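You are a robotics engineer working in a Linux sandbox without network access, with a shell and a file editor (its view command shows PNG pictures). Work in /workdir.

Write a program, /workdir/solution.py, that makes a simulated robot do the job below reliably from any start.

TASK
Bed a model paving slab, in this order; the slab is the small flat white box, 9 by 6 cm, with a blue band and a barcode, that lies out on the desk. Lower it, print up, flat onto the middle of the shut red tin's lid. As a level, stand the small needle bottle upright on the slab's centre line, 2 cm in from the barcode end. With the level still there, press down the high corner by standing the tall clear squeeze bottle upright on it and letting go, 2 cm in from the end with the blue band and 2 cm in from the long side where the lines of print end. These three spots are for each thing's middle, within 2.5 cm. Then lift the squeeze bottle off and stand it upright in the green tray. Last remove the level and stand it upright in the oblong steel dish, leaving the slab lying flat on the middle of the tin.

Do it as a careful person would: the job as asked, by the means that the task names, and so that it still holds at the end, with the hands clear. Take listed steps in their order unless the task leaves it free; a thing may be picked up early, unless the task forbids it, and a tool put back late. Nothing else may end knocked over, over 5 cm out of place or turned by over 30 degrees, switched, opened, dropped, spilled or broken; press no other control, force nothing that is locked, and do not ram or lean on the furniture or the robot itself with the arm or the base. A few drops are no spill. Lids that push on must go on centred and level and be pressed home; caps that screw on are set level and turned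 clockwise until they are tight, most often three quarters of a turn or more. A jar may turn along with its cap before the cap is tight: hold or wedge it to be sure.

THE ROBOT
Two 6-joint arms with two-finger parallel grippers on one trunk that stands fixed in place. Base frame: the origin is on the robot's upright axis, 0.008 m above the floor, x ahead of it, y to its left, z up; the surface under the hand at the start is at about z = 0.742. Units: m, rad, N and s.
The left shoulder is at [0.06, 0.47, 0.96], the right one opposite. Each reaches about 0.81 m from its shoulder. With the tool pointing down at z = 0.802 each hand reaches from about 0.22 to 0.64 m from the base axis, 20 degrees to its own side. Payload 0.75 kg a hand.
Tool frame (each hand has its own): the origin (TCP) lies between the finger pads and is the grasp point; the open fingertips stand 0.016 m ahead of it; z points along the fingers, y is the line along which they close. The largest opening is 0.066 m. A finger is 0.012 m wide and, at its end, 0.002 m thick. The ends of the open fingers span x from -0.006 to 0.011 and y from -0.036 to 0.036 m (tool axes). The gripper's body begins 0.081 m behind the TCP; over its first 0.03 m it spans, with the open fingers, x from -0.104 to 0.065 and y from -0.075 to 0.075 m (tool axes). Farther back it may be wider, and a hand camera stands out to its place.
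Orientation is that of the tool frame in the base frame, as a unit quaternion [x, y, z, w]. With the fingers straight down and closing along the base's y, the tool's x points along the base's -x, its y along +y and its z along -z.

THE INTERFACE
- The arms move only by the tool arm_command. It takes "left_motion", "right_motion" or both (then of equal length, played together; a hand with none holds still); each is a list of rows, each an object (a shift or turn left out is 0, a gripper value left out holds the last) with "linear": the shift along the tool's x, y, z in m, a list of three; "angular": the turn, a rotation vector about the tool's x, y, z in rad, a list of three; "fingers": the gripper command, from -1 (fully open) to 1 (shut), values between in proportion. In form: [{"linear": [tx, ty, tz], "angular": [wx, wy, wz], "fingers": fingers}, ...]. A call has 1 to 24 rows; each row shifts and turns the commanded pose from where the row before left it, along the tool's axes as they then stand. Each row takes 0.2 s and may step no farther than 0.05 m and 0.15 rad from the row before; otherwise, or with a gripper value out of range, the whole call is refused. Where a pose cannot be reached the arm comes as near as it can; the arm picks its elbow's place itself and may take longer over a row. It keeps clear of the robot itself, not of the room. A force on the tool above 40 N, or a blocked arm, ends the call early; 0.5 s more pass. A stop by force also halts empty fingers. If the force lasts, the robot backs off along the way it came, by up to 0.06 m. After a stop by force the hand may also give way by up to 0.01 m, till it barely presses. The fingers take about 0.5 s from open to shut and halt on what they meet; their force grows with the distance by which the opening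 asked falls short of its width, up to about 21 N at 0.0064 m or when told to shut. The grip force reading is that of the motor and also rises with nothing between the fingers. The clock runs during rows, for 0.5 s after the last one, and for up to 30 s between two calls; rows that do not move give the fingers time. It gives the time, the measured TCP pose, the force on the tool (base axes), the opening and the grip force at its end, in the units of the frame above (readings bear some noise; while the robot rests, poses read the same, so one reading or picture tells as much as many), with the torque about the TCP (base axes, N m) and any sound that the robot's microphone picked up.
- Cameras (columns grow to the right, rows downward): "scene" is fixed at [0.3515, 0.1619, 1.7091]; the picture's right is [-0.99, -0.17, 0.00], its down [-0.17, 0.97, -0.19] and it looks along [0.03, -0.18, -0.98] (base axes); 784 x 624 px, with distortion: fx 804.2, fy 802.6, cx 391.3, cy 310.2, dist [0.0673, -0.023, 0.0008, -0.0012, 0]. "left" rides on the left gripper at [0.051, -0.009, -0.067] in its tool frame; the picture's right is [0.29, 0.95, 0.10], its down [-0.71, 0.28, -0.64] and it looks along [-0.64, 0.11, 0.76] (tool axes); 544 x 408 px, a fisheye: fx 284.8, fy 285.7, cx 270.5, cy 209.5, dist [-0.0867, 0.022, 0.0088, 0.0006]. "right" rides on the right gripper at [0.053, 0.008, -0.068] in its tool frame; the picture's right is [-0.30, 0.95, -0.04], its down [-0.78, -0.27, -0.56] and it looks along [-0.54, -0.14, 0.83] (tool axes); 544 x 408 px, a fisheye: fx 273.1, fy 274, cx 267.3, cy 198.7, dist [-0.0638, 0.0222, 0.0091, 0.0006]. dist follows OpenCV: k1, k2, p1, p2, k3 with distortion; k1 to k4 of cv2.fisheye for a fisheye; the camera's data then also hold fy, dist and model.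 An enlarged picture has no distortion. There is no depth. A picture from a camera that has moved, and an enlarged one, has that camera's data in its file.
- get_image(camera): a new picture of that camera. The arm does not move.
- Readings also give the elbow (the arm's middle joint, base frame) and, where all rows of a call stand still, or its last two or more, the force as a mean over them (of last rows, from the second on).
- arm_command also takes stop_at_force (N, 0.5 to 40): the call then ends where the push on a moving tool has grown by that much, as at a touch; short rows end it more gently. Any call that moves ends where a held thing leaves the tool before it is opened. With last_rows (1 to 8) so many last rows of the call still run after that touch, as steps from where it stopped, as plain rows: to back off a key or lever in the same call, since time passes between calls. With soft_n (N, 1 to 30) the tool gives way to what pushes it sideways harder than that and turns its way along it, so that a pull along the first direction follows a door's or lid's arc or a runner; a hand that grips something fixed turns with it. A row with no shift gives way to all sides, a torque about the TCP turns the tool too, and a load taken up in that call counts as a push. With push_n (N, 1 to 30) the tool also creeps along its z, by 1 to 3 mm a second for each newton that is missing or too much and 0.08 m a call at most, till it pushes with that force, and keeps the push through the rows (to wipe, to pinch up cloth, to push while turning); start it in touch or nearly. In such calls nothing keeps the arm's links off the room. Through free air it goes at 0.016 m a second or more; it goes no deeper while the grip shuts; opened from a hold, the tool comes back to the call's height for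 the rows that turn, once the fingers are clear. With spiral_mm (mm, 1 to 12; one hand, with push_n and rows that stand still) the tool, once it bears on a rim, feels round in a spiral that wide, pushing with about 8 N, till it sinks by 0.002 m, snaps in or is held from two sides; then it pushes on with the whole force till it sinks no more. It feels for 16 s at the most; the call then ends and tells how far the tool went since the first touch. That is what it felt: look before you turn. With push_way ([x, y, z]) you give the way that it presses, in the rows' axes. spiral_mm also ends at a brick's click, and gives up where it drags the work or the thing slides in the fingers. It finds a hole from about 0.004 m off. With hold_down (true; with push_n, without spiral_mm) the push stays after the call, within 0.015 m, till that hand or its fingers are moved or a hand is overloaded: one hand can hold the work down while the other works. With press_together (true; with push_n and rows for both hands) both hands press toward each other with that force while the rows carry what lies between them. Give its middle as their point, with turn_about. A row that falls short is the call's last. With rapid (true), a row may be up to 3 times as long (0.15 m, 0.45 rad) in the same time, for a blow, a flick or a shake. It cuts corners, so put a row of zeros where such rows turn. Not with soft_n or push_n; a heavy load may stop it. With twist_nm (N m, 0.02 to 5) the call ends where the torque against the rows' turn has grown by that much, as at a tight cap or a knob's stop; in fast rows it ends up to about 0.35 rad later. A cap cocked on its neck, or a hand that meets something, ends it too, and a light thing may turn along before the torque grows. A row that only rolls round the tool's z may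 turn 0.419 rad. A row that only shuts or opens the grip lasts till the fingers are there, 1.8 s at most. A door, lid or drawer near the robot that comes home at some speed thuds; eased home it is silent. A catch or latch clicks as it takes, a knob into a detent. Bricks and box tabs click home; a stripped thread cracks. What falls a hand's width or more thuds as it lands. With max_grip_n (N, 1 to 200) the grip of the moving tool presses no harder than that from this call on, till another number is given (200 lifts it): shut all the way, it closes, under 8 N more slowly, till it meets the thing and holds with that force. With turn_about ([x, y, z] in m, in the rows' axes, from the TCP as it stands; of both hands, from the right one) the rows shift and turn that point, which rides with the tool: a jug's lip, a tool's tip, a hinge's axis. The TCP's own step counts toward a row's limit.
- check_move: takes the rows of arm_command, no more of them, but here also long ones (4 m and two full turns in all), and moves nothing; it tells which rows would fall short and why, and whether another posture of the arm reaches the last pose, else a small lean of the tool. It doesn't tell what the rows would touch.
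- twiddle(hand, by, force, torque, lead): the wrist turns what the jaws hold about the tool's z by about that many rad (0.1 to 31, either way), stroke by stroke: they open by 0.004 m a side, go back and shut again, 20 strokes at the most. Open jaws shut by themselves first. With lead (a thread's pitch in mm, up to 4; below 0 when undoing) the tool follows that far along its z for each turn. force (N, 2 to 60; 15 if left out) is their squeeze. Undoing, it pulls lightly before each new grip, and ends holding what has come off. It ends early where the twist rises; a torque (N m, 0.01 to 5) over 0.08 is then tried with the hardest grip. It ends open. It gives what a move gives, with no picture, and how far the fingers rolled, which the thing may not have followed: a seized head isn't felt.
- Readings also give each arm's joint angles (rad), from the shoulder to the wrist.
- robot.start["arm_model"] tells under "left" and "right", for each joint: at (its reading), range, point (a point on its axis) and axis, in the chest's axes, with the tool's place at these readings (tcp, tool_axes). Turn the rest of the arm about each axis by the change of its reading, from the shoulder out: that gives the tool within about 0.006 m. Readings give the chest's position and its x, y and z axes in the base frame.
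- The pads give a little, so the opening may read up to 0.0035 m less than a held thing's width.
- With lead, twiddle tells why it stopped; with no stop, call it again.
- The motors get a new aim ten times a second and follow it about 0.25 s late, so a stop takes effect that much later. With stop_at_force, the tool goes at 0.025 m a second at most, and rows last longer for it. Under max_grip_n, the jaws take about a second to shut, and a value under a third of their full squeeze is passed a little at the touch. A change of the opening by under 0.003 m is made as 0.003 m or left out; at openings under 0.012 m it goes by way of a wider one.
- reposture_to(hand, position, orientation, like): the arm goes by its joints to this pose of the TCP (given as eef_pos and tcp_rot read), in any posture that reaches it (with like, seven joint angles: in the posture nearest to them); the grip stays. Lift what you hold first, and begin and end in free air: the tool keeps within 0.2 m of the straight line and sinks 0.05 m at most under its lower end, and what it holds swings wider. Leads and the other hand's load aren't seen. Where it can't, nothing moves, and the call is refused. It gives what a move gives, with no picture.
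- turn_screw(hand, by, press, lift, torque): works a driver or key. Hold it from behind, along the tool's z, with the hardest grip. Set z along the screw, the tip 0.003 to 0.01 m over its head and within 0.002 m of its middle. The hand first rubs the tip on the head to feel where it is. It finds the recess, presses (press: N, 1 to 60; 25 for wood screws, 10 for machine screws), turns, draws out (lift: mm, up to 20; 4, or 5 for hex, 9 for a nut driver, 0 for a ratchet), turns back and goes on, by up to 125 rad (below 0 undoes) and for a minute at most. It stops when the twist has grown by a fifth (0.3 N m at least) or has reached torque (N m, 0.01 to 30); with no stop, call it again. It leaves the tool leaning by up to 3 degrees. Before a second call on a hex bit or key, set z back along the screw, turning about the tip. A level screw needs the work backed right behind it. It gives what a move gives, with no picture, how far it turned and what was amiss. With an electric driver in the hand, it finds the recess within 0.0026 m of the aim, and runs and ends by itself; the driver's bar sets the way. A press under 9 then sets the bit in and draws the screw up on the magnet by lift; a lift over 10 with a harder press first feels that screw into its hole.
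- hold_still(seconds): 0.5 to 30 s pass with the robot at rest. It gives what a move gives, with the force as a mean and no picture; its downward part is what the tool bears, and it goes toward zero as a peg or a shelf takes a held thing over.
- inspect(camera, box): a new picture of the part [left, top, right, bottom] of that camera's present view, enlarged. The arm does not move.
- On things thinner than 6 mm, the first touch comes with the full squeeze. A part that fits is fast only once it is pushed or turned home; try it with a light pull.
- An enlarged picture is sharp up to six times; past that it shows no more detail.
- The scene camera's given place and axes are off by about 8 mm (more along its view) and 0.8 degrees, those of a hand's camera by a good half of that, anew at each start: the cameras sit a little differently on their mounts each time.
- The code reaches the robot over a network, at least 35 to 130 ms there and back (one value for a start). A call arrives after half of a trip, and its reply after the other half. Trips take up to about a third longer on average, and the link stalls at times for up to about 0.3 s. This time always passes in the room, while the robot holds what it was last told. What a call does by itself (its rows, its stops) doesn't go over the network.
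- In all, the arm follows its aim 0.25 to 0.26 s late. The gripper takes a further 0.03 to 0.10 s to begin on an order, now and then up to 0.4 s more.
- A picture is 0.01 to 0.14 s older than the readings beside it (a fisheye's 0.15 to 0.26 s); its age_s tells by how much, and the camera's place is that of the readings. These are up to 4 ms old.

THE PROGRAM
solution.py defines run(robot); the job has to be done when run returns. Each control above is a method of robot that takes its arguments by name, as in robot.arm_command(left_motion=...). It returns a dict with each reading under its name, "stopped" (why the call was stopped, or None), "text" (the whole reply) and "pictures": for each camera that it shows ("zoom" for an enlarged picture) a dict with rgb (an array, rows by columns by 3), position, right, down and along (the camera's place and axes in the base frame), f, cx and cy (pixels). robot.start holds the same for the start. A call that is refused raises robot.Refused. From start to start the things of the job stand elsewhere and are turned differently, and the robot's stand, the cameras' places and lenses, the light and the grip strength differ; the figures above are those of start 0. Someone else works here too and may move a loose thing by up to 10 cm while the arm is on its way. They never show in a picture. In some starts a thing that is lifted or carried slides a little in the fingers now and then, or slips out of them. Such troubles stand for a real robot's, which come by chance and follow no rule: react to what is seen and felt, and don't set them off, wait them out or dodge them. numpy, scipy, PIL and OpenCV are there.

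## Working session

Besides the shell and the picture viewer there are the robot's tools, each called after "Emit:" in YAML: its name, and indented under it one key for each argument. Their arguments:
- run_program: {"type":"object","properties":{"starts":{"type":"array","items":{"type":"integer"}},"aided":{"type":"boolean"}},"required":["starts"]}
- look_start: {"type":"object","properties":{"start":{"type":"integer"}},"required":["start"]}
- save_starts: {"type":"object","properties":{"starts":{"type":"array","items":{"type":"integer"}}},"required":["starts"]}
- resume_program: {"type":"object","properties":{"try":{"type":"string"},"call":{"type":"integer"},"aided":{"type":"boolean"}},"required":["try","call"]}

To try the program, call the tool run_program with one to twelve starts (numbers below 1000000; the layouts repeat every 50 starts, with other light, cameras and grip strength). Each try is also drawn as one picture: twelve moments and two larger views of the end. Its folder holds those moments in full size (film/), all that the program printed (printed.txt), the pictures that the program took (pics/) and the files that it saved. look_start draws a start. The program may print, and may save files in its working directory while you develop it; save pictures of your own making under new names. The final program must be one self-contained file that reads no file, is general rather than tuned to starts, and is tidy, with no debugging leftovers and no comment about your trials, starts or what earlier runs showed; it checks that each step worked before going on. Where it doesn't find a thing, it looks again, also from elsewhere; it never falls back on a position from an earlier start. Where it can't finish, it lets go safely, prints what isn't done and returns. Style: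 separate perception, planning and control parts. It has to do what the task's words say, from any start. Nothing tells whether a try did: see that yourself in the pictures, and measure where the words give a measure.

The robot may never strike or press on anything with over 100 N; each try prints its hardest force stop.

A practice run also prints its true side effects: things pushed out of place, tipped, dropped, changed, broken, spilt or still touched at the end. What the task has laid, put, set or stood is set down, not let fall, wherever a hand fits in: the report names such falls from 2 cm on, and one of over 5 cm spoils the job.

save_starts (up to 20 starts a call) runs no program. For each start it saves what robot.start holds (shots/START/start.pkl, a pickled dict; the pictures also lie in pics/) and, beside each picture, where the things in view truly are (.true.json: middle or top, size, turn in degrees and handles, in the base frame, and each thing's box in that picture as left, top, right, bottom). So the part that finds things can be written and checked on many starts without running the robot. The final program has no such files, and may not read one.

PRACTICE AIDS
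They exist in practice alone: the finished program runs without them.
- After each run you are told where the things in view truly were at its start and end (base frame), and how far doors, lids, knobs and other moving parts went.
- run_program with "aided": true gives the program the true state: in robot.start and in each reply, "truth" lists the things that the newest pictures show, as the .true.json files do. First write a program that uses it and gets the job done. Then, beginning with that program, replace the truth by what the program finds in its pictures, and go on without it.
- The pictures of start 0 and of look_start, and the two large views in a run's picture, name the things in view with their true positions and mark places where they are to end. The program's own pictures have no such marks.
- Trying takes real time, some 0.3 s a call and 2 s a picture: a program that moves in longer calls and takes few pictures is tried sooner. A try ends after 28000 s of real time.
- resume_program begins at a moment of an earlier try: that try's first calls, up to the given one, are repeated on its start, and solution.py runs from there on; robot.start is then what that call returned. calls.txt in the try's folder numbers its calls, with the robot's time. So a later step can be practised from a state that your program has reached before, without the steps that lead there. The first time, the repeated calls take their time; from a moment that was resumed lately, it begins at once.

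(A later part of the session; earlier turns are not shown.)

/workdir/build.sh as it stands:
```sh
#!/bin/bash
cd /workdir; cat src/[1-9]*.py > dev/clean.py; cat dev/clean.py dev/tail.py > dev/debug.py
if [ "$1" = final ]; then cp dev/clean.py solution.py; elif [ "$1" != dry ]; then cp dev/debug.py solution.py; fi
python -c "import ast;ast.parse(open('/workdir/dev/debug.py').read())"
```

```bash
cd /workdir && ./build.sh final && grep -n -i "truth\|pickle\|open(\|debug\|trial\|_say" solution.py; awk 'length>120' solution.py; wc -l solution.py; md5sum solution.py; grep -n "print(" solution.py
```

```text
1725 solution.py
f9a4140d777b9cb28180eafe7ce6cf30  solution.py
1659:            print(f'Trouble: the {step.thing.name} slid in the fingers.')
1701:                print(f'Trouble: {trouble}.')
1711:                    print('Done.')
1715:                print(f'Trouble: {trouble}.')
1721:                print(f'Not done: the {step.thing.name} is still to go to the {step.support.name}.')
```

Emit:
run_program:
  starts: [207,208,209,210,211,212,213,215]

```text
start 207: the program ran to its end; ended at 420 s after 214 calls; force stops 0; side effects: none; picture: runs/028_start207/film.png
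truly, at the start (base frame, m): boxed charge port middle [0.482, -0.141, 0.756], turned 94.0 degrees; red battery tin middle [0.445, 0.09, 0.766], turned -82.0 degrees; needle bottle middle [0.441, -0.288, 0.772], turned 91.0 degrees; squeeze bottle middle [0.403, 0.204, 0.791], turned -88.0 degrees; green ready tray top [0.6, 0.234, 0.75], turned 94.0 degrees; steel parts dish top [0.383, -0.184, 0.749], turned 84.0 degrees; nozzle cap middle [0.403, 0.204, 0.843], turned -88.0 degrees; battery tin lid middle [0.443, 0.089, 0.785], turned to -0.0 degrees (shut 0.0, open 100.0); black desk speaker middle [0.624, 0.066, 0.805], turned 133.0 degrees; green ready tray middle [0.6, 0.234, 0.758], turned 94.0 degrees; needle cap middle [0.446, -0.264, 0.807], turned 91.0 degrees; steel parts dish middle [0.383, -0.184, 0.754], turned 84.0 degrees; screen warming plate middle [0.618, 0.439, 0.78], turned 93.0 degrees; black flex cable middle [0.626, -0.105, 0.764], turned 105.0 degrees; small parts bag middle [0.629, -0.103, 0.763], its own corners [[0.652, -0.143, 0.763], [0.654, -0.064, 0.763], [0.606, -0.063, 0.763], [0.604, -0.143, 0.763]], 100% lying open; glass solvent dish middle [0.747, 0.137, 0.76], turned 96.0 degrees
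truly, at the end (base frame, m): boxed charge port middle [0.449, 0.086, 0.794], turned 95.0 degrees; red battery tin middle [0.445, 0.09, 0.766], turned -82.0 degrees; needle bottle middle [0.367, -0.18, 0.773], turned -3.0 degrees; squeeze bottle middle [0.602, 0.231, 0.793], turned -69.0 degrees; green ready tray top [0.6, 0.234, 0.75], turned 94.0 degrees; steel parts dish top [0.383, -0.184, 0.749], turned 84.0 degrees
truly, parts that move: battery tin lid turns from 0 (shut) to 100 (open) degrees: -0 at the start, -0 to -0 on the way, -0 at the end; large box lid turns from 0 (shut) to 104 (open) degrees: 103.9 at the start, 103.9 to 103.9 on the way, 103.9 at the end; small box lid turns from 0 (shut) to 104 (open) degrees: 103.9 at the start, 103.9 to 103.9 on the way, 103.9 at the end
Done.

start 208: the program ran to its end; ended at 377 s after 192 calls; force stops 0; side effects: none; picture: runs/028_start208/film.png
truly, at the start (base frame, m): boxed charge port middle [0.363, -0.126, 0.758], turned 92.0 degrees; red battery tin middle [0.382, 0.013, 0.768], turned 54.0 degrees; needle bottle middle [0.423, -0.291, 0.774], turned 82.0 degrees; squeeze bottle middle [0.451, 0.237, 0.793], turned 17.0 degrees; green ready tray top [0.635, 0.146, 0.752], turned 101.0 degrees; steel parts dish top [0.355, -0.216, 0.751], turned 92.0 degrees; needle cap middle [0.432, -0.268, 0.809], turned 82.0 degrees; battery tin lid middle [0.384, 0.011, 0.787], turned to -0.0 degrees (shut 0.0, open 100.0); nozzle cap middle [0.451, 0.237, 0.846], turned 17.0 degrees; steel parts dish middle [0.355, -0.216, 0.756], turned 92.0 degrees; black flex cable middle [0.605, -0.185, 0.766], turned 96.0 degrees; small parts bag middle [0.608, -0.184, 0.765], its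 own corners [[0.625, -0.228, 0.765], [0.639, -0.149, 0.765], [0.591, -0.14, 0.765], [0.577, -0.219, 0.765]], 100% lying open; tablet screen middle [0.654, -0.209, 0.762], turned 84.0 degrees; earpiece speaker middle [0.663, -0.221, 0.766], turned 62.0 degrees; large box lid middle [0.636, -0.388, 0.826], turned to 103.9 degrees (shut 0.0, open 104.0); tablet housing middle [0.658, -0.211, 0.755], turned 84.0 degrees
truly, at the end (base frame, m): boxed charge port middle [0.385, 0.013, 0.796], turned 93.0 degrees; red battery tin middle [0.383, 0.013, 0.768], turned 54.0 degrees; needle bottle middle [0.356, -0.198, 0.775], turned -81.0 degrees; squeeze bottle middle [0.603, 0.156, 0.795], turned 19.0 degrees; green ready tray top [0.635, 0.146, 0.752], turned 101.0 degrees; steel parts dish top [0.355, -0.216, 0.751], turned 92.0 degrees; needle cap middle [0.354, -0.223, 0.811], turned -81.0 degrees; steel parts dish middle [0.355, -0.216, 0.756], turned 92.0 degrees
truly, parts that move: battery tin lid turns from 0 (shut) to 100 (open) degrees: -0 at the start, -0 to -0 on the way, -0 at the end; large box lid turns from 0 (shut) to 104 (open) degrees: 103.9 at the start, 103.9 to 103.9 on the way, 103.9 at the end; small box lid turns from 0 (shut) to 104 (open) degrees: 103.9 at the start, 103.9 to 103.9 on the way, 103.9 at the end
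Trouble: the slab has moved.
Done.

start 209: the program ran to its end; ended at 337 s after 174 calls; force stops 0; side effects: none; picture: runs/028_start209/film.png
truly, at the start (base frame, m): boxed charge port middle [0.427, -0.102, 0.764], turned 75.0 degrees; red battery tin middle [0.378, 0.052, 0.774], turned 159.0 degrees; needle bottle middle [0.408, -0.23, 0.78], turned 85.0 degrees; squeeze bottle middle [0.442, 0.287, 0.799], turned 146.0 degrees; green ready tray top [0.571, 0.251, 0.758], turned 75.0 degrees; steel parts dish top [0.315, -0.129, 0.757], turned 84.0 degrees; needle cap middle [0.416, -0.207, 0.815], turned 85.0 degrees; steel parts dish middle [0.315, -0.129, 0.762], turned 84.0 degrees; nozzle cap middle [0.442, 0.287, 0.852], turned 146.0 degrees; battery tin lid middle [0.379, 0.054, 0.793], turned to -0.0 degrees (shut 0.0, open 100.0); black flex cable middle [0.55, -0.095, 0.772], turned 98.0 degrees; small parts bag middle [0.553, -0.094, 0.771], its own corners [[0.571, -0.137, 0.771], [0.583, -0.058, 0.771], [0.535, -0.051, 0.771], [0.524, -0.131, 0.771]], 100% lying open; large box lid middle [0.589, -0.297, 0.832], turned to 103.9 degrees (shut 0.0, open 104.0); tablet screen middle [0.6, -0.118, 0.768], turned 86.0 degrees; earpiece speaker middle [0.609, -0.13, 0.772], turned 64.0 degrees; tablet housing middle [0.604, -0.12, 0.761], turned 86.0 degrees
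truly, at the end (base frame, m): boxed charge port middle [0.38, 0.048, 0.802], turned 83.0 degrees; red battery tin middle [0.378, 0.052, 0.774], turned 159.0 degrees; needle bottle middle [0.302, -0.134, 0.782], turned 40.0 degrees; squeeze bottle middle [0.57, 0.251, 0.801], turned 148.0 degrees; steel parts dish top [0.315, -0.129, 0.757], turned 84.0 degrees; needle cap middle [0.325, -0.123, 0.817], turned 40.0 degrees; steel parts dish middle [0.315, -0.129, 0.762], turned 84.0 degrees
truly, parts that move: battery tin lid turns from 0 (shut) to 100 (open) degrees: -0 at the start, -0 to -0 on the way, -0 at the end; large box lid turns from 0 (shut) to 104 (open) degrees: 103.9 at the start, 103.9 to 103.9 on the way, 103.9 at the end; small box lid turns from 0 (shut) to 104 (open) degrees: 103.9 at the start, 103.9 to 103.9 on the way, 103.9 at the end; warming plate dial turns from 0 (shut) to 270 (open) degrees: 0 at the start, 0 to 0 on the way, 0 at the end
Done.

start 210: the program ran to its end; ended at 366 s after 185 calls; force stops 0; side effects: none; picture: runs/028_start210/film.png
truly, at the start (base frame, m): boxed charge port middle [0.38, -0.051, 0.752], turned 88.0 degrees; red battery tin middle [0.363, 0.083, 0.762], turned -116.0 degrees; needle bottle middle [0.492, -0.237, 0.768], turned 91.0 degrees; squeeze bottle middle [0.455, 0.307, 0.787], turned 72.0 degrees; green ready tray top [0.603, 0.277, 0.746], turned 89.0 degrees; steel parts dish top [0.405, -0.154, 0.746], turned 111.0 degrees; steel parts dish middle [0.405, -0.154, 0.75], turned 111.0 degrees; battery tin lid middle [0.361, 0.084, 0.782], turned to -0.0 degrees (shut 0.0, open 100.0); needle cap middle [0.498, -0.212, 0.804], turned 91.0 degrees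; nozzle cap middle [0.455, 0.307, 0.84], turned 72.0 degrees; black flex cable middle [0.631, -0.075, 0.76], turned 106.0 degrees; small parts bag middle [0.635, -0.074, 0.759], its own corners [[0.659, -0.113, 0.759], [0.658, -0.034, 0.759], [0.61, -0.034, 0.759], [0.611, -0.114, 0.758]], 100% lying open; black desk speaker middle [0.615, 0.1, 0.776], turned 137.0 degrees; green ready tray middle [0.603, 0.277, 0.754], turned 89.0 degrees; tablet screen middle [0.684, -0.09, 0.756], turned 94.0 degrees; earpiece speaker middle [0.695, -0.1, 0.76], turned 73.0 degrees
truly, at the end (base frame, m): boxed charge port middle [0.365, 0.078, 0.79], turned 87.0 degrees; red battery tin middle [0.363, 0.083, 0.762], turned -116.0 degrees; needle bottle middle [0.411, -0.136, 0.77], turned -97.0 degrees; squeeze bottle middle [0.604, 0.271, 0.789], turned 57.0 degrees; green ready tray top [0.603, 0.277, 0.746], turned 89.0 degrees; steel parts dish top [0.405, -0.154, 0.746], turned 110.0 degrees
truly, parts that move: battery tin lid turns from 0 (shut) to 100 (open) degrees: -0 at the start, -0 to -0 on the way, -0 at the end; large box lid turns from 0 (shut) to 104 (open) degrees: 103.9 at the start, 103.9 to 103.9 on the way, 103.9 at the end; small box lid turns from 0 (shut) to 104 (open) degrees: 103.9 at the start, 103.9 to 103.9 on the way, 103.9 at the end; warming plate dial turns from 0 (shut) to 270 (open) degrees: 0 at the start, 0 to 0 on the way, 0 at the end
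Trouble: the slab has moved.
Done.

start 211: the program ran to its end; ended at 385 s after 199 calls; force stops 0; side effects: none; picture: runs/028_start211/film.png
truly, at the start (base frame, m): boxed charge port middle [0.442, -0.187, 0.758], turned 79.0 degrees; red battery tin middle [0.357, 0.035, 0.768], turned 128.0 degrees; needle bottle middle [0.356, -0.322, 0.774], turned 86.0 degrees; squeeze bottle middle [0.295, 0.192, 0.793], turned -120.0 degrees; green ready tray top [0.553, 0.198, 0.752], turned 93.0 degrees; steel parts dish top [0.329, -0.194, 0.751], turned 81.0 degrees; nozzle cap middle [0.295, 0.192, 0.845], turned -120.0 degrees; battery tin lid middle [0.359, 0.036, 0.787], turned to -0.0 degrees (shut 0.0, open 100.0); needle cap middle [0.363, -0.298, 0.809], turned 86.0 degrees; black desk speaker middle [0.571, 0.036, 0.809], turned 77.0 degrees; steel parts dish middle [0.329, -0.194, 0.756], turned 81.0 degrees; green ready tray middle [0.553, 0.198, 0.76], turned 93.0 degrees; large box lid middle [0.606, -0.337, 0.825], turned to 103.9 degrees (shut 0.0, open 104.0); black flex cable middle [0.556, -0.138, 0.766], turned 101.0 degrees; small parts bag middle [0.56, -0.137, 0.765], its own corners [[0.58, -0.179, 0.765], [0.587, -0.099, 0.765], [0.539, -0.095, 0.764], [0.532, -0.174, 0.764]], 100% lying open; small box lid middle [0.604, -0.431, 0.826], turned to 103.9 degrees (shut 0.0, open 104.0)
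truly, at the end (base frame, m): boxed charge port middle [0.357, 0.033, 0.796], turned 87.0 degrees; red battery tin middle [0.357, 0.035, 0.768], turned 128.0 degrees; needle bottle middle [0.345, -0.186, 0.775], turned -140.0 degrees; squeeze bottle middle [0.554, 0.195, 0.795], turned -90.0 degrees; green ready tray top [0.553, 0.198, 0.752], turned 93.0 degrees; steel parts dish top [0.329, -0.194, 0.751], turned 80.0 degrees; needle cap middle [0.322, -0.197, 0.81], turned -140.0 degrees; steel parts dish middle [0.329, -0.194, 0.756], turned 80.0 degrees
truly, parts that move: battery tin lid turns from 0 (shut) to 100 (open) degrees: -0 at the start, -0 to -0 on the way, -0 at the end; large box lid turns from 0 (shut) to 104 (open) degrees: 103.9 at the start, 103.9 to 103.9 on the way, 103.9 at the end; small box lid turns from 0 (shut) to 104 (open) degrees: 103.9 at the start, 103.9 to 103.9 on the way, 103.9 at the end
Trouble: the squeeze bottle slid in the fingers.
Done.

start 212: the program ran to its end; ended at 411 s after 206 calls; force stops 0; side effects: none; picture: runs/028_start212/film.png
truly, at the start (base frame, m): boxed charge port middle [0.395, 0.004, 0.762], turned 86.0 degrees; red battery tin middle [0.408, 0.147, 0.772], turned 115.0 degrees; needle bottle middle [0.456, -0.165, 0.778], turned 94.0 degrees; squeeze bottle middle [0.328, 0.338, 0.797], turned -176.0 degrees; green ready tray top [0.591, 0.261, 0.756], turned 79.0 degrees; steel parts dish top [0.352, -0.137, 0.756], turned 92.0 degrees; nozzle cap middle [0.328, 0.338, 0.85], turned -176.0 degrees; needle cap middle [0.461, -0.14, 0.813], turned 94.0 degrees; battery tin lid middle [0.41, 0.148, 0.791], turned to -0.0 degrees (shut 0.0, open 100.0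); steel parts dish middle [0.352, -0.137, 0.76], turned 92.0 degrees; black desk speaker middle [0.6, 0.091, 0.813], turned 160.0 degrees; black flex cable middle [0.582, -0.085, 0.77], turned 99.0 degrees; small parts bag middle [0.586, -0.084, 0.769], its own corners [[0.605, -0.126, 0.769], [0.614, -0.047, 0.769], [0.567, -0.041, 0.769], [0.557, -0.121, 0.769]], 100% lying open; green ready tray middle [0.591, 0.261, 0.764], turned 79.0 degrees; tablet screen middle [0.633, -0.107, 0.767], turned 87.0 degrees; large box lid middle [0.626, -0.286, 0.83], turned to 103.9 degrees (shut 0.0, open 104.0)
truly, at the end (base frame, m): boxed charge port middle [0.407, 0.143, 0.8], turned 86.0 degrees; red battery tin middle [0.408, 0.147, 0.772], turned 115.0 degrees; needle bottle middle [0.353, -0.154, 0.78], turned 110.0 degrees; squeeze bottle middle [0.588, 0.26, 0.799], turned -176.0 degrees; steel parts dish top [0.352, -0.137, 0.756], turned 92.0 degrees; needle cap middle [0.35, -0.129, 0.815], turned 110.0 degrees
truly, parts that move: battery tin lid turns from 0 (shut) to 100 (open) degrees: -0 at the start, -0 to -0 on the way, -0 at the end; large box lid turns from 0 (shut) to 104 (open) degrees: 103.9 at the start, 103.9 to 103.9 on the way, 103.9 at the end
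Done.

start 213: the program ran to its end; ended at 386 s after 182 calls; force stops 0; side effects: none; picture: runs/028_start213/film.png
truly, at the start (base frame, m): boxed charge port middle [0.57, 0.705, 0.767], turned 146.0 degrees; red battery tin middle [0.357, 0.763, 0.777], turned 71.0 degrees; needle bottle middle [0.655, 0.669, 0.783], turned 139.0 degrees; squeeze bottle middle [0.217, 0.974, 0.802], turned 90.0 degrees; green ready tray top [0.417, 1.064, 0.761], turned 151.0 degrees; steel parts dish top [0.523, 0.616, 0.76], turned 149.0 degrees; steel parts dish middle [0.523, 0.616, 0.765], turned 149.0 degrees; battery tin lid middle [0.359, 0.762, 0.796], turned to -0.0 degrees (shut 0.0, open 100.0); needle cap middle [0.641, 0.69, 0.818], turned 139.0 degrees
truly, at the end (base frame, m): boxed charge port middle [0.362, 0.76, 0.805], turned 146.0 degrees; red battery tin middle [0.358, 0.763, 0.777], turned 71.0 degrees; needle bottle middle [0.527, 0.632, 0.785], turned -84.0 degrees; squeeze bottle middle [0.402, 1.041, 0.804], turned 107.0 degrees; green ready tray top [0.417, 1.064, 0.761], turned 151.0 degrees; steel parts dish top [0.523, 0.616, 0.76], turned 149.0 degrees
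truly, parts that move: battery tin lid turns from 0 (shut) to 100 (open) degrees: -0 at the start, -0 to -0 on the way, -0 at the end; large box lid turns from 0 (shut) to 104 (open) degrees: 103.9 at the start, 103.9 to 103.9 on the way, 103.9 at the end; small box lid turns from 0 (shut) to 104 (open) degrees: 103.9 at the start, 103.9 to 103.9 on the way, 103.9 at the end; warming plate dial turns from 0 (shut) to 270 (open) degrees: 0 at the start, 0 to 0 on the way, 0 at the end
Done.

start 215: the program ran to its end; ended at 399 s after 207 calls; force stops 0; side effects: none; picture: runs/028_start215/film.png
truly, at the start (base frame, m): boxed charge port middle [0.466, -0.001, 0.765], turned 100.0 degrees; red battery tin middle [0.411, 0.125, 0.775], turned 150.0 degrees; needle bottle middle [0.449, -0.142, 0.781], turned 101.0 degrees; squeeze bottle middle [0.305, 0.267, 0.8], turned -158.0 degrees; green ready tray top [0.584, 0.253, 0.759], turned 91.0 degrees; steel parts dish top [0.352, -0.136, 0.758], turned 108.0 degrees; nozzle cap middle [0.305, 0.267, 0.852], turned -158.0 degrees; battery tin lid middle [0.412, 0.127, 0.794], turned to -0.0 degrees (shut 0.0, open 100.0); needle cap middle [0.45, -0.117, 0.816], turned 101.0 degrees; steel parts dish middle [0.352, -0.136, 0.763], turned 108.0 degrees; black desk speaker middle [0.604, 0.083, 0.81], turned 120.0 degrees; green ready tray middle [0.584, 0.253, 0.767], turned 91.0 degrees; black flex cable middle [0.599, -0.087, 0.773], turned 103.0 degrees; small parts bag middle [0.602, -0.086, 0.772], its own corners [[0.624, -0.127, 0.772], [0.628, -0.047, 0.772], [0.58, -0.045, 0.772], [0.576, -0.124, 0.772]], 100% lying open
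truly, at the end (base frame, m): boxed charge port middle [0.41, 0.125, 0.803], turned 100.0 degrees; red battery tin middle [0.411, 0.125, 0.775], turned 150.0 degrees; needle bottle middle [0.37, -0.141, 0.782], turned -157.0 degrees; squeeze bottle middle [0.585, 0.252, 0.802], turned -143.0 degrees; green ready tray top [0.584, 0.253, 0.759], turned 91.0 degrees; steel parts dish top [0.352, -0.136, 0.758], turned 108.0 degrees; needle cap middle [0.345, -0.144, 0.817], turned -157.0 degrees; steel parts dish middle [0.352, -0.136, 0.763], turned 108.0 degrees
truly, parts that move: battery tin lid turns from 0 (shut) to 100 (open) degrees: -0 at the start, -0 to -0 on the way, -0 at the end
Done.
```

Emit:
run_program:
  starts: [40,41,42,43,44,45,46,47,48,49]

```text
start 40: the program ran to its end; ended at 402 s after 213 calls; force stops 0; side effects: none; picture: runs/029_start40/film.png
truly, at the start (base frame, m): boxed charge port middle [0.4, -0.056, 0.758], turned 81.0 degrees; red battery tin middle [0.456, 0.051, 0.768], turned 83.0 degrees; needle bottle middle [0.476, -0.29, 0.774], turned 71.0 degrees; squeeze bottle middle [0.386, 0.145, 0.793], turned -38.0 degrees; green ready tray top [0.604, 0.228, 0.752], turned 101.0 degrees; steel parts dish top [0.366, -0.171, 0.752], turned 107.0 degrees; needle cap middle [0.49, -0.269, 0.81], turned 71.0 degrees; nozzle cap middle [0.386, 0.145, 0.846], turned -38.0 degrees; steel parts dish middle [0.366, -0.171, 0.756], turned 107.0 degrees; large box lid middle [0.66, -0.313, 0.826], turned to 103.9 degrees (shut 0.0, open 104.0); battery tin lid middle [0.459, 0.051, 0.788], turned to -0.0 degrees (shut 0.0, open 100.0); black flex cable middle [0.602, -0.116, 0.766], turned 103.0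 degrees; small parts bag middle [0.606, -0.115, 0.765], its own corners [[0.628, -0.156, 0.765], [0.631, -0.076, 0.765], [0.583, -0.074, 0.765], [0.58, -0.154, 0.765]], 100% lying open; small box lid middle [0.662, -0.407, 0.827], turned to 103.9 degrees (shut 0.0, open 104.0); earpiece speaker middle [0.664, -0.145, 0.766], turned 69.0 degrees; tablet screen middle [0.654, -0.135, 0.762], turned 91.0 degrees
truly, at the end (base frame, m): boxed charge port middle [0.46, 0.048, 0.796], turned 74.0 degrees; red battery tin middle [0.456, 0.051, 0.768], turned 83.0 degrees; needle bottle middle [0.36, -0.155, 0.776], turned -44.0 degrees; squeeze bottle middle [0.605, 0.226, 0.795], turned -52.0 degrees; green ready tray top [0.604, 0.228, 0.752], turned 101.0 degrees; steel parts dish top [0.366, -0.171, 0.752], turned 107.0 degrees; needle cap middle [0.374, -0.177, 0.811], turned -44.0 degrees
truly, parts that move: large box lid turns from 0 (shut) to 104 (open) degrees: 103.9 at the start, 103.9 to 103.9 on the way, 103.9 at the end; battery tin lid turns from 0 (shut) to 100 (open) degrees: -0 at the start, -0 to -0 on the way, -0 at the end; small box lid turns from 0 (shut) to 104 (open) degrees: 103.9 at the start, 103.9 to 103.9 on the way, 103.9 at the end
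Trouble: the left arm stopped (stopped in row 9 (left hand): the held thing left the tool; the commanded pose is now the measured one).
Done.

start 41: the program ran to its end; ended at 347 s after 176 calls; force stops 0; side effects: none; picture: runs/029_start41/film.png
truly, at the start (base frame, m): boxed charge port middle [0.303, -0.028, 0.749], turned 66.0 degrees; red battery tin middle [0.439, 0.072, 0.759], turned -1.0 degrees; needle bottle middle [0.297, -0.248, 0.765], turned 104.0 degrees; squeeze bottle middle [0.467, 0.198, 0.784], turned 74.0 degrees; green ready tray top [0.601, 0.214, 0.743], turned 96.0 degrees; steel parts dish top [0.335, -0.15, 0.742], turned 97.0 degrees; needle cap middle [0.297, -0.223, 0.8], turned 104.0 degrees; nozzle cap middle [0.467, 0.198, 0.836], turned 74.0 degrees; steel parts dish middle [0.335, -0.15, 0.747], turned 97.0 degrees; black flex cable middle [0.566, -0.12, 0.757], turned 97.0 degrees; small parts bag middle [0.569, -0.119, 0.756], its own corners [[0.586, -0.163, 0.756], [0.599, -0.084, 0.756], [0.552, -0.076, 0.756], [0.539, -0.155, 0.756]], 100% lying open; battery tin lid middle [0.439, 0.069, 0.778], turned to -0.0 degrees (shut 0.0, open 100.0); tablet screen middle [0.615, -0.144, 0.753], turned 85.0 degrees; earpiece speaker middle [0.624, -0.156, 0.757], turned 63.0 degrees; large box lid middle [0.601, -0.323, 0.817], turned to 103.9 degrees (shut 0.0, open 104.0); tablet housing middle [0.62, -0.146, 0.746], turned 85.0 degrees
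truly, at the end (base frame, m): boxed charge port middle [0.442, 0.067, 0.787], turned 66.0 degrees; red battery tin middle [0.439, 0.071, 0.759], turned -1.0 degrees; needle bottle middle [0.323, -0.142, 0.766], turned -7.0 degrees; squeeze bottle middle [0.602, 0.212, 0.786], turned 73.0 degrees; green ready tray top [0.601, 0.214, 0.743], turned 96.0 degrees; steel parts dish top [0.335, -0.15, 0.742], turned 97.0 degrees; needle cap middle [0.346, -0.151, 0.801], turned -7.0 degrees; steel parts dish middle [0.335, -0.15, 0.747], turned 97.0 degrees
truly, parts that move: battery tin lid turns from 0 (shut) to 100 (open) degrees: -0 at the start, -0 to -0 on the way, -0 at the end; large box lid turns from 0 (shut) to 104 (open) degrees: 103.9 at the start, 103.9 to 103.9 on the way, 103.9 at the end; small box lid turns from 0 (shut) to 104 (open) degrees: 103.9 at the start, 103.9 to 103.9 on the way, 103.9 at the end
Done.

start 42: the program ran to its end; ended at 339 s after 170 calls; force stops 0; side effects: none; picture: runs/029_start42/film.png
truly, at the start (base frame, m): boxed charge port middle [0.422, 0.067, 0.766], turned 94.0 degrees; red battery tin middle [0.466, 0.311, 0.776], turned -155.0 degrees; needle bottle middle [0.489, -0.035, 0.782], turned 110.0 degrees; squeeze bottle middle [0.44, 0.46, 0.801], turned -138.0 degrees; green ready tray top [0.633, 0.396, 0.76], turned 92.0 degrees; steel parts dish top [0.424, -0.031, 0.759], turned 95.0 degrees; nozzle cap middle [0.44, 0.46, 0.854], turned -138.0 degrees; needle cap middle [0.487, -0.01, 0.817], turned 110.0 degrees; steel parts dish middle [0.424, -0.031, 0.764], turned 95.0 degrees; battery tin lid middle [0.465, 0.313, 0.795], turned to -0.0 degrees (shut 0.0,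 open 100.0); green ready tray middle [0.633, 0.396, 0.768], turned 92.0 degrees; black desk speaker middle [0.65, 0.22, 0.792], turned 42.0 degrees; screen warming plate middle [0.625, 0.589, 0.79], turned 96.0 degrees; black flex cable middle [0.659, 0.047, 0.774], turned 108.0 degrees; small parts bag middle [0.662, 0.048, 0.773], its own corners [[0.688, 0.009, 0.773], [0.685, 0.089, 0.773], [0.637, 0.087, 0.772], [0.64, 0.007, 0.772]], 100% lying open; glass solvent dish middle [0.758, 0.292, 0.77], turned 106.0 degrees
truly, at the end (base frame, m): boxed charge port middle [0.468, 0.311, 0.804], turned 94.0 degrees; red battery tin middle [0.466, 0.311, 0.776], turned -155.0 degrees; needle bottle middle [0.44, -0.029, 0.783], turned -155.0 degrees; squeeze bottle middle [0.634, 0.396, 0.803], turned -139.0 degrees; steel parts dish top [0.424, -0.031, 0.759], turned 95.0 degrees
truly, parts that move: battery tin lid turns from 0 (shut) to 100 (open) degrees: -0 at the start, -0 to -0 on the way, -0 at the end; large box lid turns from 0 (shut) to 104 (open) degrees: 103.9 at the start, 103.9 to 103.9 on the way, 103.9 at the end
Done.

start 43: the program ran to its end; ended at 420 s after 216 calls; force stops 0; side effects: none; picture: runs/029_start43/film.png
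truly, at the start (base frame, m): boxed charge port middle [0.346, -0.028, 0.761], turned 70.0 degrees; red battery tin middle [0.373, 0.09, 0.771], turned -178.0 degrees; needle bottle middle [0.4, -0.109, 0.777], turned 71.0 degrees; squeeze bottle middle [0.445, 0.36, 0.796], turned 36.0 degrees; green ready tray top [0.574, 0.239, 0.755], turned 77.0 degrees; steel parts dish top [0.316, -0.143, 0.755], turned 74.0 degrees; nozzle cap middle [0.445, 0.36, 0.849], turned 36.0 degrees; needle cap middle [0.414, -0.088, 0.813], turned 71.0 degrees; battery tin lid middle [0.373, 0.093, 0.791], turned to -0.0 degrees (shut 0.0, open 100.0); steel parts dish middle [0.316, -0.143, 0.759], turned 74.0 degrees; green ready tray middle [0.574, 0.239, 0.763], turned 77.0 degrees; black desk speaker middle [0.56, 0.053, 0.811], turned -1.0 degrees; black flex cable middle [0.55, -0.111, 0.77], turned 97.0 degrees; small parts bag middle [0.554, -0.11, 0.769], its own corners [[0.571, -0.154, 0.768], [0.584, -0.075, 0.768], [0.536, -0.067, 0.768], [0.524, -0.146, 0.768]], 100% lying open; tablet screen middle [0.6, -0.135, 0.766], turned 85.0 degrees; screen warming plate middle [0.619, 0.428, 0.785], turned 85.0 degrees
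truly, at the end (base frame, m): boxed charge port middle [0.374, 0.089, 0.799], turned 67.0 degrees; red battery tin middle [0.373, 0.09, 0.771], turned -178.0 degrees; needle bottle middle [0.317, -0.16, 0.779], turned 101.0 degrees; squeeze bottle middle [0.576, 0.238, 0.798], turned 22.0 degrees; steel parts dish top [0.316, -0.143, 0.755], turned 73.0 degrees; needle cap middle [0.318, -0.135, 0.814], turned 101.0 degrees; steel parts dish middle [0.316, -0.143, 0.759], turned 73.0 degrees
truly, parts that move: battery tin lid turns from 0 (shut) to 100 (open) degrees: -0 at the start, -0 to -0 on the way, -0 at the end; large box lid turns from 0 (shut) to 104 (open) degrees: 103.9 at the start, 103.9 to 103.9 on the way, 103.9 at the end
Trouble: the hand's camera doesn't show the slab.
Trouble: the left arm stopped (stopped in row 6 (left hand): the held thing left the tool; the commanded pose is now the measured one).
Done.

start 44: the program ran to its end; ended at 415 s after 215 calls; force stops 0; side effects: none; picture: runs/029_start44/film.png
truly, at the start (base frame, m): boxed charge port middle [0.456, -0.027, 0.758], turned 99.0 degrees; red battery tin middle [0.376, 0.168, 0.768], turned 174.0 degrees; needle bottle middle [0.475, -0.122, 0.774], turned 78.0 degrees; squeeze bottle middle [0.422, 0.387, 0.793], turned -73.0 degrees; green ready tray top [0.582, 0.31, 0.752], turned 98.0 degrees; steel parts dish top [0.352, -0.107, 0.751], turned 76.0 degrees; nozzle cap middle [0.422, 0.387, 0.846], turned -73.0 degrees; battery tin lid middle [0.376, 0.17, 0.787], turned to -0.0 degrees (shut 0.0, open 100.0); green ready tray middle [0.582, 0.31, 0.76], turned 98.0 degrees; bench lamp plug middle [0.8, -0.552, 0.95], turned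 4.0 degrees; black desk speaker middle [0.594, 0.151, 0.783], turned 150.0 degrees; sealed box of camera glasses middle [0.62, -0.402, 0.772], turned 94.0 degrees; phone screen middle [0.761, -0.476, 0.865], turned 93.0 degrees; white phone with silver frame, job 55 middle [0.767, -0.473, 0.86], turned 94.0 degrees; white phone with gold frame, job 54 middle [0.769, -0.473, 0.853], turned 93.0 degrees; bubble-wrapped screen middle [0.695, -0.402, 0.817], turned 98.0 degrees
truly, at the end (base frame, m): boxed charge port middle [0.376, 0.171, 0.796], turned 100.0 degrees; red battery tin middle [0.376, 0.168, 0.768], turned 174.0 degrees; needle bottle middle [0.361, -0.121, 0.775], turned 139.0 degrees; squeeze bottle middle [0.584, 0.308, 0.795], turned -70.0 degrees; green ready tray top [0.582, 0.31, 0.752], turned 98.0 degrees; steel parts dish top [0.352, -0.107, 0.751], turned 76.0 degrees; needle cap middle [0.347, -0.1, 0.811], turned 139.0 degrees; battery tin lid middle [0.376, 0.17, 0.787], turned to -0.0 degrees (shut 0.0, open 100.0)
truly, parts that move: battery tin lid turns from 0 (shut) to 100 (open) degrees: -0 at the start, -0 to -0 on the way, -0 at the end; large box lid turns from 0 (shut) to 104 (open) degrees: 103.9 at the start, 103.9 to 103.9 on the way, 103.9 at the end; small box lid turns from 0 (shut) to 104 (open) degrees: 103.9 at the start, 103.9 to 103.9 on the way, 103.9 at the end; warming plate dial turns from 0 (shut) to 270 (open) degrees: 0 at the start, 0 to 0 on the way, 0 at the end
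Done.

start 45: the program ran to its end; ended at 427 s after 223 calls; force stops 0; side effects: none; picture: runs/029_start45/film.png
truly, at the start (base frame, m): boxed charge port middle [0.487, -0.015, 0.764], turned 75.0 degrees; red battery tin middle [0.424, 0.131, 0.774], turned 0.0 degrees; needle bottle middle [0.526, -0.148, 0.78], turned 91.0 degrees; squeeze bottle middle [0.368, 0.283, 0.799], turned -171.0 degrees; green ready tray top [0.61, 0.3, 0.758], turned 78.0 degrees; steel parts dish top [0.384, -0.096, 0.757], turned 111.0 degrees; nozzle cap middle [0.368, 0.283, 0.851], turned -171.0 degrees; battery tin lid middle [0.424, 0.129, 0.793], turned to -0.0 degrees (shut 0.0, open 100.0); steel parts dish middle [0.384, -0.096, 0.762], turned 111.0 degrees; needle cap middle [0.532, -0.123, 0.815], turned 91.0 degrees; black desk speaker middle [0.621, 0.13, 0.787], turned 39.0 degrees; green ready tray middle [0.61, 0.3, 0.766], turned 78.0 degrees
truly, at the end (base frame, m): boxed charge port middle [0.427, 0.129, 0.802], turned 75.0 degrees; red battery tin middle [0.424, 0.131, 0.774], turned 0.0 degrees; needle bottle middle [0.404, -0.099, 0.781], turned -162.0 degrees; squeeze bottle middle [0.612, 0.297, 0.801], turned -157.0 degrees; steel parts dish top [0.384, -0.096, 0.757], turned 111.0 degrees
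truly, parts that move: battery tin lid turns from 0 (shut) to 100 (open) degrees: -0 at the start, -0 to -0 on the way, -0 at the end; large box lid turns from 0 (shut) to 104 (open) degrees: 103.9 at the start, 103.9 to 103.9 on the way, 103.9 at the end; small box lid turns from 0 (shut) to 104 (open) degrees: 103.9 at the start, 103.9 to 103.9 on the way, 103.9 at the end
Done.

start 46: the program ran to its end; ended at 345 s after 178 calls; force stops 0; side effects: none; picture: runs/029_start46/film.png
truly, at the start (base frame, m): boxed charge port middle [0.343, -0.065, 0.752], turned 75.0 degrees; red battery tin middle [0.434, 0.081, 0.762], turned -179.0 degrees; needle bottle middle [0.383, -0.251, 0.768], turned 97.0 degrees; squeeze bottle middle [0.397, 0.296, 0.787], turned 3.0 degrees; green ready tray top [0.641, 0.233, 0.746], turned 84.0 degrees; steel parts dish top [0.371, -0.161, 0.746], turned 91.0 degrees; nozzle cap middle [0.397, 0.296, 0.84], turned 3.0 degrees; battery tin lid middle [0.434, 0.083, 0.781], turned to -0.0 degrees (shut 0.0, open 100.0); needle cap middle [0.386, -0.226, 0.803], turned 97.0 degrees; steel parts dish middle [0.371, -0.161, 0.75], turned 91.0 degrees; black desk speaker middle [0.634, 0.055, 0.778], turned 79.0 degrees; green ready tray middle [0.641, 0.233, 0.754], turned 84.0 degrees; black flex cable middle [0.62, -0.117, 0.761], turned 97.0 degrees; small parts bag middle [0.623, -0.116, 0.76], its own corners [[0.641, -0.159, 0.759], [0.653, -0.08, 0.759], [0.605, -0.073, 0.759], [0.594, -0.152, 0.759]], 100% lying open; large box lid middle [0.657, -0.319, 0.82], turned to 103.9 degrees (shut 0.0, open 104.0); glass solvent dish middle [0.76, 0.114, 0.756], turned 77.0 degrees
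truly, at the end (base frame, m): boxed charge port middle [0.438, 0.081, 0.79], turned 75.0 degrees; red battery tin middle [0.434, 0.081, 0.762], turned -179.0 degrees; needle bottle middle [0.379, -0.173, 0.77], turned 123.0 degrees; squeeze bottle middle [0.642, 0.233, 0.789], turned 18.0 degrees; green ready tray top [0.641, 0.233, 0.746], turned 84.0 degrees; steel parts dish top [0.371, -0.161, 0.746], turned 91.0 degrees; needle cap middle [0.371, -0.149, 0.805], turned 123.0 degrees
truly, parts that move: battery tin lid turns from 0 (shut) to 100 (open) degrees: -0 at the start, -0 to -0 on the way, -0 at the end; large box lid turns from 0 (shut) to 104 (open) degrees: 103.9 at the start, 103.9 to 103.9 on the way, 103.9 at the end; small box lid turns from 0 (shut) to 104 (open) degrees: 103.9 at the start, 103.9 to 103.9 on the way, 103.9 at the end
Done.

start 47: the program ran to its end; ended at 396 s after 206 calls; force stops 0; side effects: none; picture: runs/029_start47/film.png
truly, at the start (base frame, m): boxed charge port middle [0.38, -0.047, 0.75], turned 84.0 degrees; red battery tin middle [0.487, 0.037, 0.76], turned 65.0 degrees; needle bottle middle [0.483, -0.147, 0.766], turned 81.0 degrees; squeeze bottle middle [0.442, 0.147, 0.785], turned 18.0 degrees; green ready tray top [0.636, 0.237, 0.744], turned 86.0 degrees; steel parts dish top [0.362, -0.157, 0.743], turned 82.0 degrees; needle cap middle [0.493, -0.124, 0.801], turned 81.0 degrees; steel parts dish middle [0.362, -0.157, 0.748], turned 82.0 degrees; nozzle cap middle [0.442, 0.147, 0.837], turned 18.0 degrees; battery tin lid middle [0.489, 0.037, 0.779], turned to -0.0 degrees (shut 0.0, open 100.0); black flex cable middle [0.605, -0.111, 0.758], turned 96.0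 degrees; small parts bag middle [0.609, -0.11, 0.757], its own corners [[0.626, -0.154, 0.757], [0.639, -0.075, 0.757], [0.592, -0.067, 0.757], [0.578, -0.146, 0.757]], 100% lying open; large box lid middle [0.637, -0.314, 0.818], turned to 103.9 degrees (shut 0.0, open 104.0); tablet screen middle [0.655, -0.136, 0.754], turned 84.0 degrees; earpiece speaker middle [0.663, -0.148, 0.758], turned 62.0 degrees; tablet housing middle [0.659, -0.138, 0.747], turned 84.0 degrees
truly, at the end (base frame, m): boxed charge port middle [0.494, 0.033, 0.788], turned 84.0 degrees; red battery tin middle [0.487, 0.037, 0.76], turned 65.0 degrees; needle bottle middle [0.373, -0.168, 0.767], turned 156.0 degrees; squeeze bottle middle [0.638, 0.237, 0.787], turned 18.0 degrees; green ready tray top [0.636, 0.237, 0.744], turned 86.0 degrees; steel parts dish top [0.362, -0.157, 0.743], turned 82.0 degrees; needle cap middle [0.353, -0.153, 0.802], turned 156.0 degrees
truly, parts that move: battery tin lid turns from 0 (shut) to 100 (open) degrees: -0 at the start, -0 to -0 on the way, -0 at the end; large box lid turns from 0 (shut) to 104 (open) degrees: 103.9 at the start, 103.9 to 103.9 on the way, 103.9 at the end
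Done.

start 48: the program ran to its end; ended at 321 s after 164 calls; force stops 0; side effects: none; picture: runs/029_start48/film.png
truly, at the start (base frame, m): boxed charge port middle [0.417, 0.018, 0.754], turned 97.0 degrees; red battery tin middle [0.403, 0.191, 0.764], turned 0.0 degrees; needle bottle middle [0.413, -0.113, 0.77], turned 111.0 degrees; squeeze bottle middle [0.322, 0.368, 0.789], turned 179.0 degrees; green ready tray top [0.545, 0.322, 0.748], turned 82.0 degrees; steel parts dish top [0.332, -0.102, 0.748], turned 75.0 degrees; nozzle cap middle [0.322, 0.368, 0.842], turned 179.0 degrees; battery tin lid middle [0.403, 0.189, 0.784], turned to -0.0 degrees (shut 0.0, open 100.0); needle cap middle [0.41, -0.088, 0.806], turned 111.0 degrees; green ready tray middle [0.545, 0.322, 0.756], turned 82.0 degrees; steel parts dish middle [0.332, -0.102, 0.752], turned 75.0 degrees; black desk speaker middle [0.557, 0.146, 0.781], turned 87.0 degrees; screen warming plate middle [0.566, 0.516, 0.778], turned 92.0 degrees; black flex cable middle [0.562, -0.027, 0.763], turned 104.0 degrees; small parts bag middle [0.566, -0.026, 0.761], its own corners [[0.588, -0.067, 0.761], [0.591, 0.013, 0.761], [0.543, 0.015, 0.761], [0.54, -0.065, 0.761]], 100% lying open; glass solvent dish middle [0.679, 0.216, 0.759], turned 92.0 degrees
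truly, at the end (base frame, m): boxed charge port middle [0.41, 0.191, 0.792], turned 97.0 degrees; red battery tin middle [0.403, 0.191, 0.764], turned 0.0 degrees; needle bottle middle [0.348, -0.101, 0.772], turned -156.0 degrees; squeeze bottle middle [0.546, 0.323, 0.791], turned 180.0 degrees; steel parts dish top [0.332, -0.102, 0.748], turned 75.0 degrees; needle cap middle [0.323, -0.105, 0.807], turned -156.0 degrees; steel parts dish middle [0.332, -0.102, 0.752], turned 75.0 degrees; battery tin lid middle [0.403, 0.189, 0.784], turned to -0.0 degrees (shut 0.0, open 100.0)
truly, parts that move: battery tin lid turns from 0 (shut) to 100 (open) degrees: -0 at the start, -0 to -0 on the way, -0 at the end; large box lid turns from 0 (shut) to 104 (open) degrees: 103.9 at the start, 103.9 to 103.9 on the way, 103.9 at the end; warming plate dial turns from 0 (shut) to 270 (open) degrees: 0 at the start, 0 to 0 on the way, 0 at the end
Done.

start 49: the program ran to its end; ended at 350 s after 177 calls; force stops 0; side effects: none; picture: runs/029_start49/film.png
truly, at the start (base frame, m): boxed charge port middle [0.487, -0.05, 0.752], turned 102.0 degrees; red battery tin middle [0.465, 0.074, 0.762], turned -83.0 degrees; needle bottle middle [0.458, -0.297, 0.768], turned 94.0 degrees; squeeze bottle middle [0.298, 0.194, 0.787], turned -163.0 degrees; green ready tray top [0.561, 0.287, 0.746], turned 99.0 degrees; steel parts dish top [0.347, -0.122, 0.745], turned 87.0 degrees; nozzle cap middle [0.298, 0.194, 0.84], turned -163.0 degrees; steel parts dish middle [0.347, -0.122, 0.75], turned 87.0 degrees; needle cap middle [0.463, -0.272, 0.803], turned 94.0 degrees; battery tin lid middle [0.463, 0.074, 0.781], turned to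 -0.0 degrees (shut 0.0, open 100.0); black desk speaker middle [0.589, 0.113, 0.803], turned 74.0 degrees; black flex cable middle [0.586, -0.059, 0.76], turned 105.0 degrees; small parts bag middle [0.589, -0.058, 0.759], its own corners [[0.613, -0.098, 0.758], [0.614, -0.018, 0.758], [0.566, -0.018, 0.758], [0.565, -0.098, 0.758]], 100% lying open; large box lid middle [0.651, -0.254, 0.82], turned to 103.9 degrees (shut 0.0, open 104.0); tablet screen middle [0.639, -0.076, 0.756], turned 93.0 degrees; earpiece speaker middle [0.649, -0.086, 0.76], turned 71.0 degrees
truly, at the end (base frame, m): boxed charge port middle [0.466, 0.075, 0.79], turned 109.0 degrees; red battery tin middle [0.465, 0.074, 0.762], turned -83.0 degrees; needle bottle middle [0.364, -0.125, 0.77], turned -162.0 degrees; squeeze bottle middle [0.563, 0.288, 0.789], turned -134.0 degrees; steel parts dish top [0.347, -0.122, 0.745], turned 87.0 degrees; needle cap middle [0.339, -0.127, 0.805], turned -162.0 degrees; steel parts dish middle [0.347, -0.122, 0.75], turned 87.0 degrees
truly, parts that move: battery tin lid turns from 0 (shut) to 100 (open) degrees: -0 at the start, -0 to -0 on the way, -0 at the end; large box lid turns from 0 (shut) to 104 (open) degrees: 103.9 at the start, 103.9 to 103.9 on the way, 103.9 at the end; small box lid turns from 0 (shut) to 104 (open) degrees: 103.9 at the start, 103.9 to 103.9 on the way, 103.9 at the end
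Done.
```

```bash
cd /workdir && md5sum solution.py && wc -l solution.py && ls runs | tail -30 && ls runs/029_start40 && ls runs/029_start40/pics | head -100
```

```text
f9a4140d777b9cb28180eafe7ce6cf30  solution.py
1725 solution.py
026_start185
026_start186
027_start187
027_start188
027_start189
027_start200
027_start201
027_start202
027_start203
027_start204
027_start205
027_start206
028_start207
028_start208
028_start209
028_start210
028_start211
028_start212
028_start213
028_start215
029_start40
029_start41
029_start42
029_start43
029_start44
029_start45
029_start46
029_start47
029_start48
029_start49
calls.txt
film
film.png
pics
printed.txt
solution.py
000_left.json
000_left.png
000_right.json
000_right.png
000_scene.json
000_scene.png
004_scene.json
004_scene.png
005_zoom.json
005_zoom.png
006_zoom.json
006_zoom.png
007_zoom.json
007_zoom.png
008_zoom.json
008_zoom.png
009_zoom.json
009_zoom.png
010_zoom.json
010_zoom.png
015_left.json
015_left.png
018_left.json
018_left.png
021_scene.json
021_scene.png
022_zoom.json
022_zoom.png
023_zoom.json
023_zoom.png
027_left.json
027_left.png
030_left.json
030_left.png
033_left.json
033_left.png
039_left.json
039_left.png
042_left.json
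042_left.png
045_left.json
045_left.png
051_left.json
051_left.png
055_left.json
055_left.png
061_scene.json
061_scene.png
062_zoom.json
062_zoom.png
063_zoom.json
063_zoom.png
067_right.json
067_right.png
069_right.json
069_right.png
072_scene.json
072_scene.png
073_zoom.json
073_zoom.png
074_zoom.json
074_zoom.png
078_right.json
078_right.png
082_right.json
082_right.png
085_right.json
085_right.png
091_right.json
091_right.png
095_right.json
095_right.png
100_right.json
100_right.png
104_right.json
104_right.png
109_scene.json
109_scene.png
110_zoom.json
110_zoom.png
111_zoom.json
111_zoom.png
114_left.json
114_left.png
115_zoom.json
115_zoom.png
120_left.json
120_left.png
122_left.json
122_left.png
128_left.json
128_left.png
132_left.json
132_left.png
136_left.json
136_left.png
140_left.json
140_left.png
141_zoom.json
141_zoom.png
```

```bash
cd /workdir && for s in 40 41 42 43 44 45 46 47 48 49; do echo "== $s"; cat runs/029_start$s/printed.txt; done; cat dev/tile.py
```

```text
== 40
Trouble: the left arm stopped (stopped in row 9 (left hand): the held thing left the tool; the commanded pose is now the measured one).
Done.
== 41
Done.
== 42
Done.
== 43
Trouble: the hand's camera doesn't show the slab.
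Trouble: the left arm stopped (stopped in row 6 (left hand): the held thing left the tool; the commanded pose is now the measured one).
Done.
== 44
Done.
== 45
Done.
== 46
Done.
== 47
Done.
== 48
Done.
== 49
Done.
import cv2, numpy as np, sys
def tile(ims, cols, w=None, labels=None):
    out=[]
    for i,im in enumerate(ims):
        if isinstance(im,str): im=cv2.imread(im)
        if w: im=cv2.resize(im,(w,int(im.shape[0]*w/im.shape[1])),interpolation=cv2.INTER_AREA if w<im.shape[1] else cv2.INTER_CUBIC)
        im=im.copy()
        if labels: cv2.putText(im,str(labels[i]),(4,16),0,0.5,(0,0,0),3); cv2.putText(im,str(labels[i]),(4,16),0,0.5,(0,255,255),1)
        out.append(im)
    H=max(i.shape[0] for i in out); W=max(i.shape[1] for i in out)
    rows=(len(out)+cols-1)//cols
    T=np.zeros((rows*H,cols*W,3),np.uint8)
    for i,im in enumerate(out):
        T[i//cols*H:i//cols*H+im.shape[0], i%cols*W:i%cols*W+im.shape[1]]=im
    return T
if __name__=='__main__':
    o,cols,w=sys.argv[1],int(sys.argv[2]),int(sys.argv[3])
    fs=sys.argv[4:]
    cv2.imwrite(o,tile(fs,cols,w,[f[-28:] for f in fs]))
```

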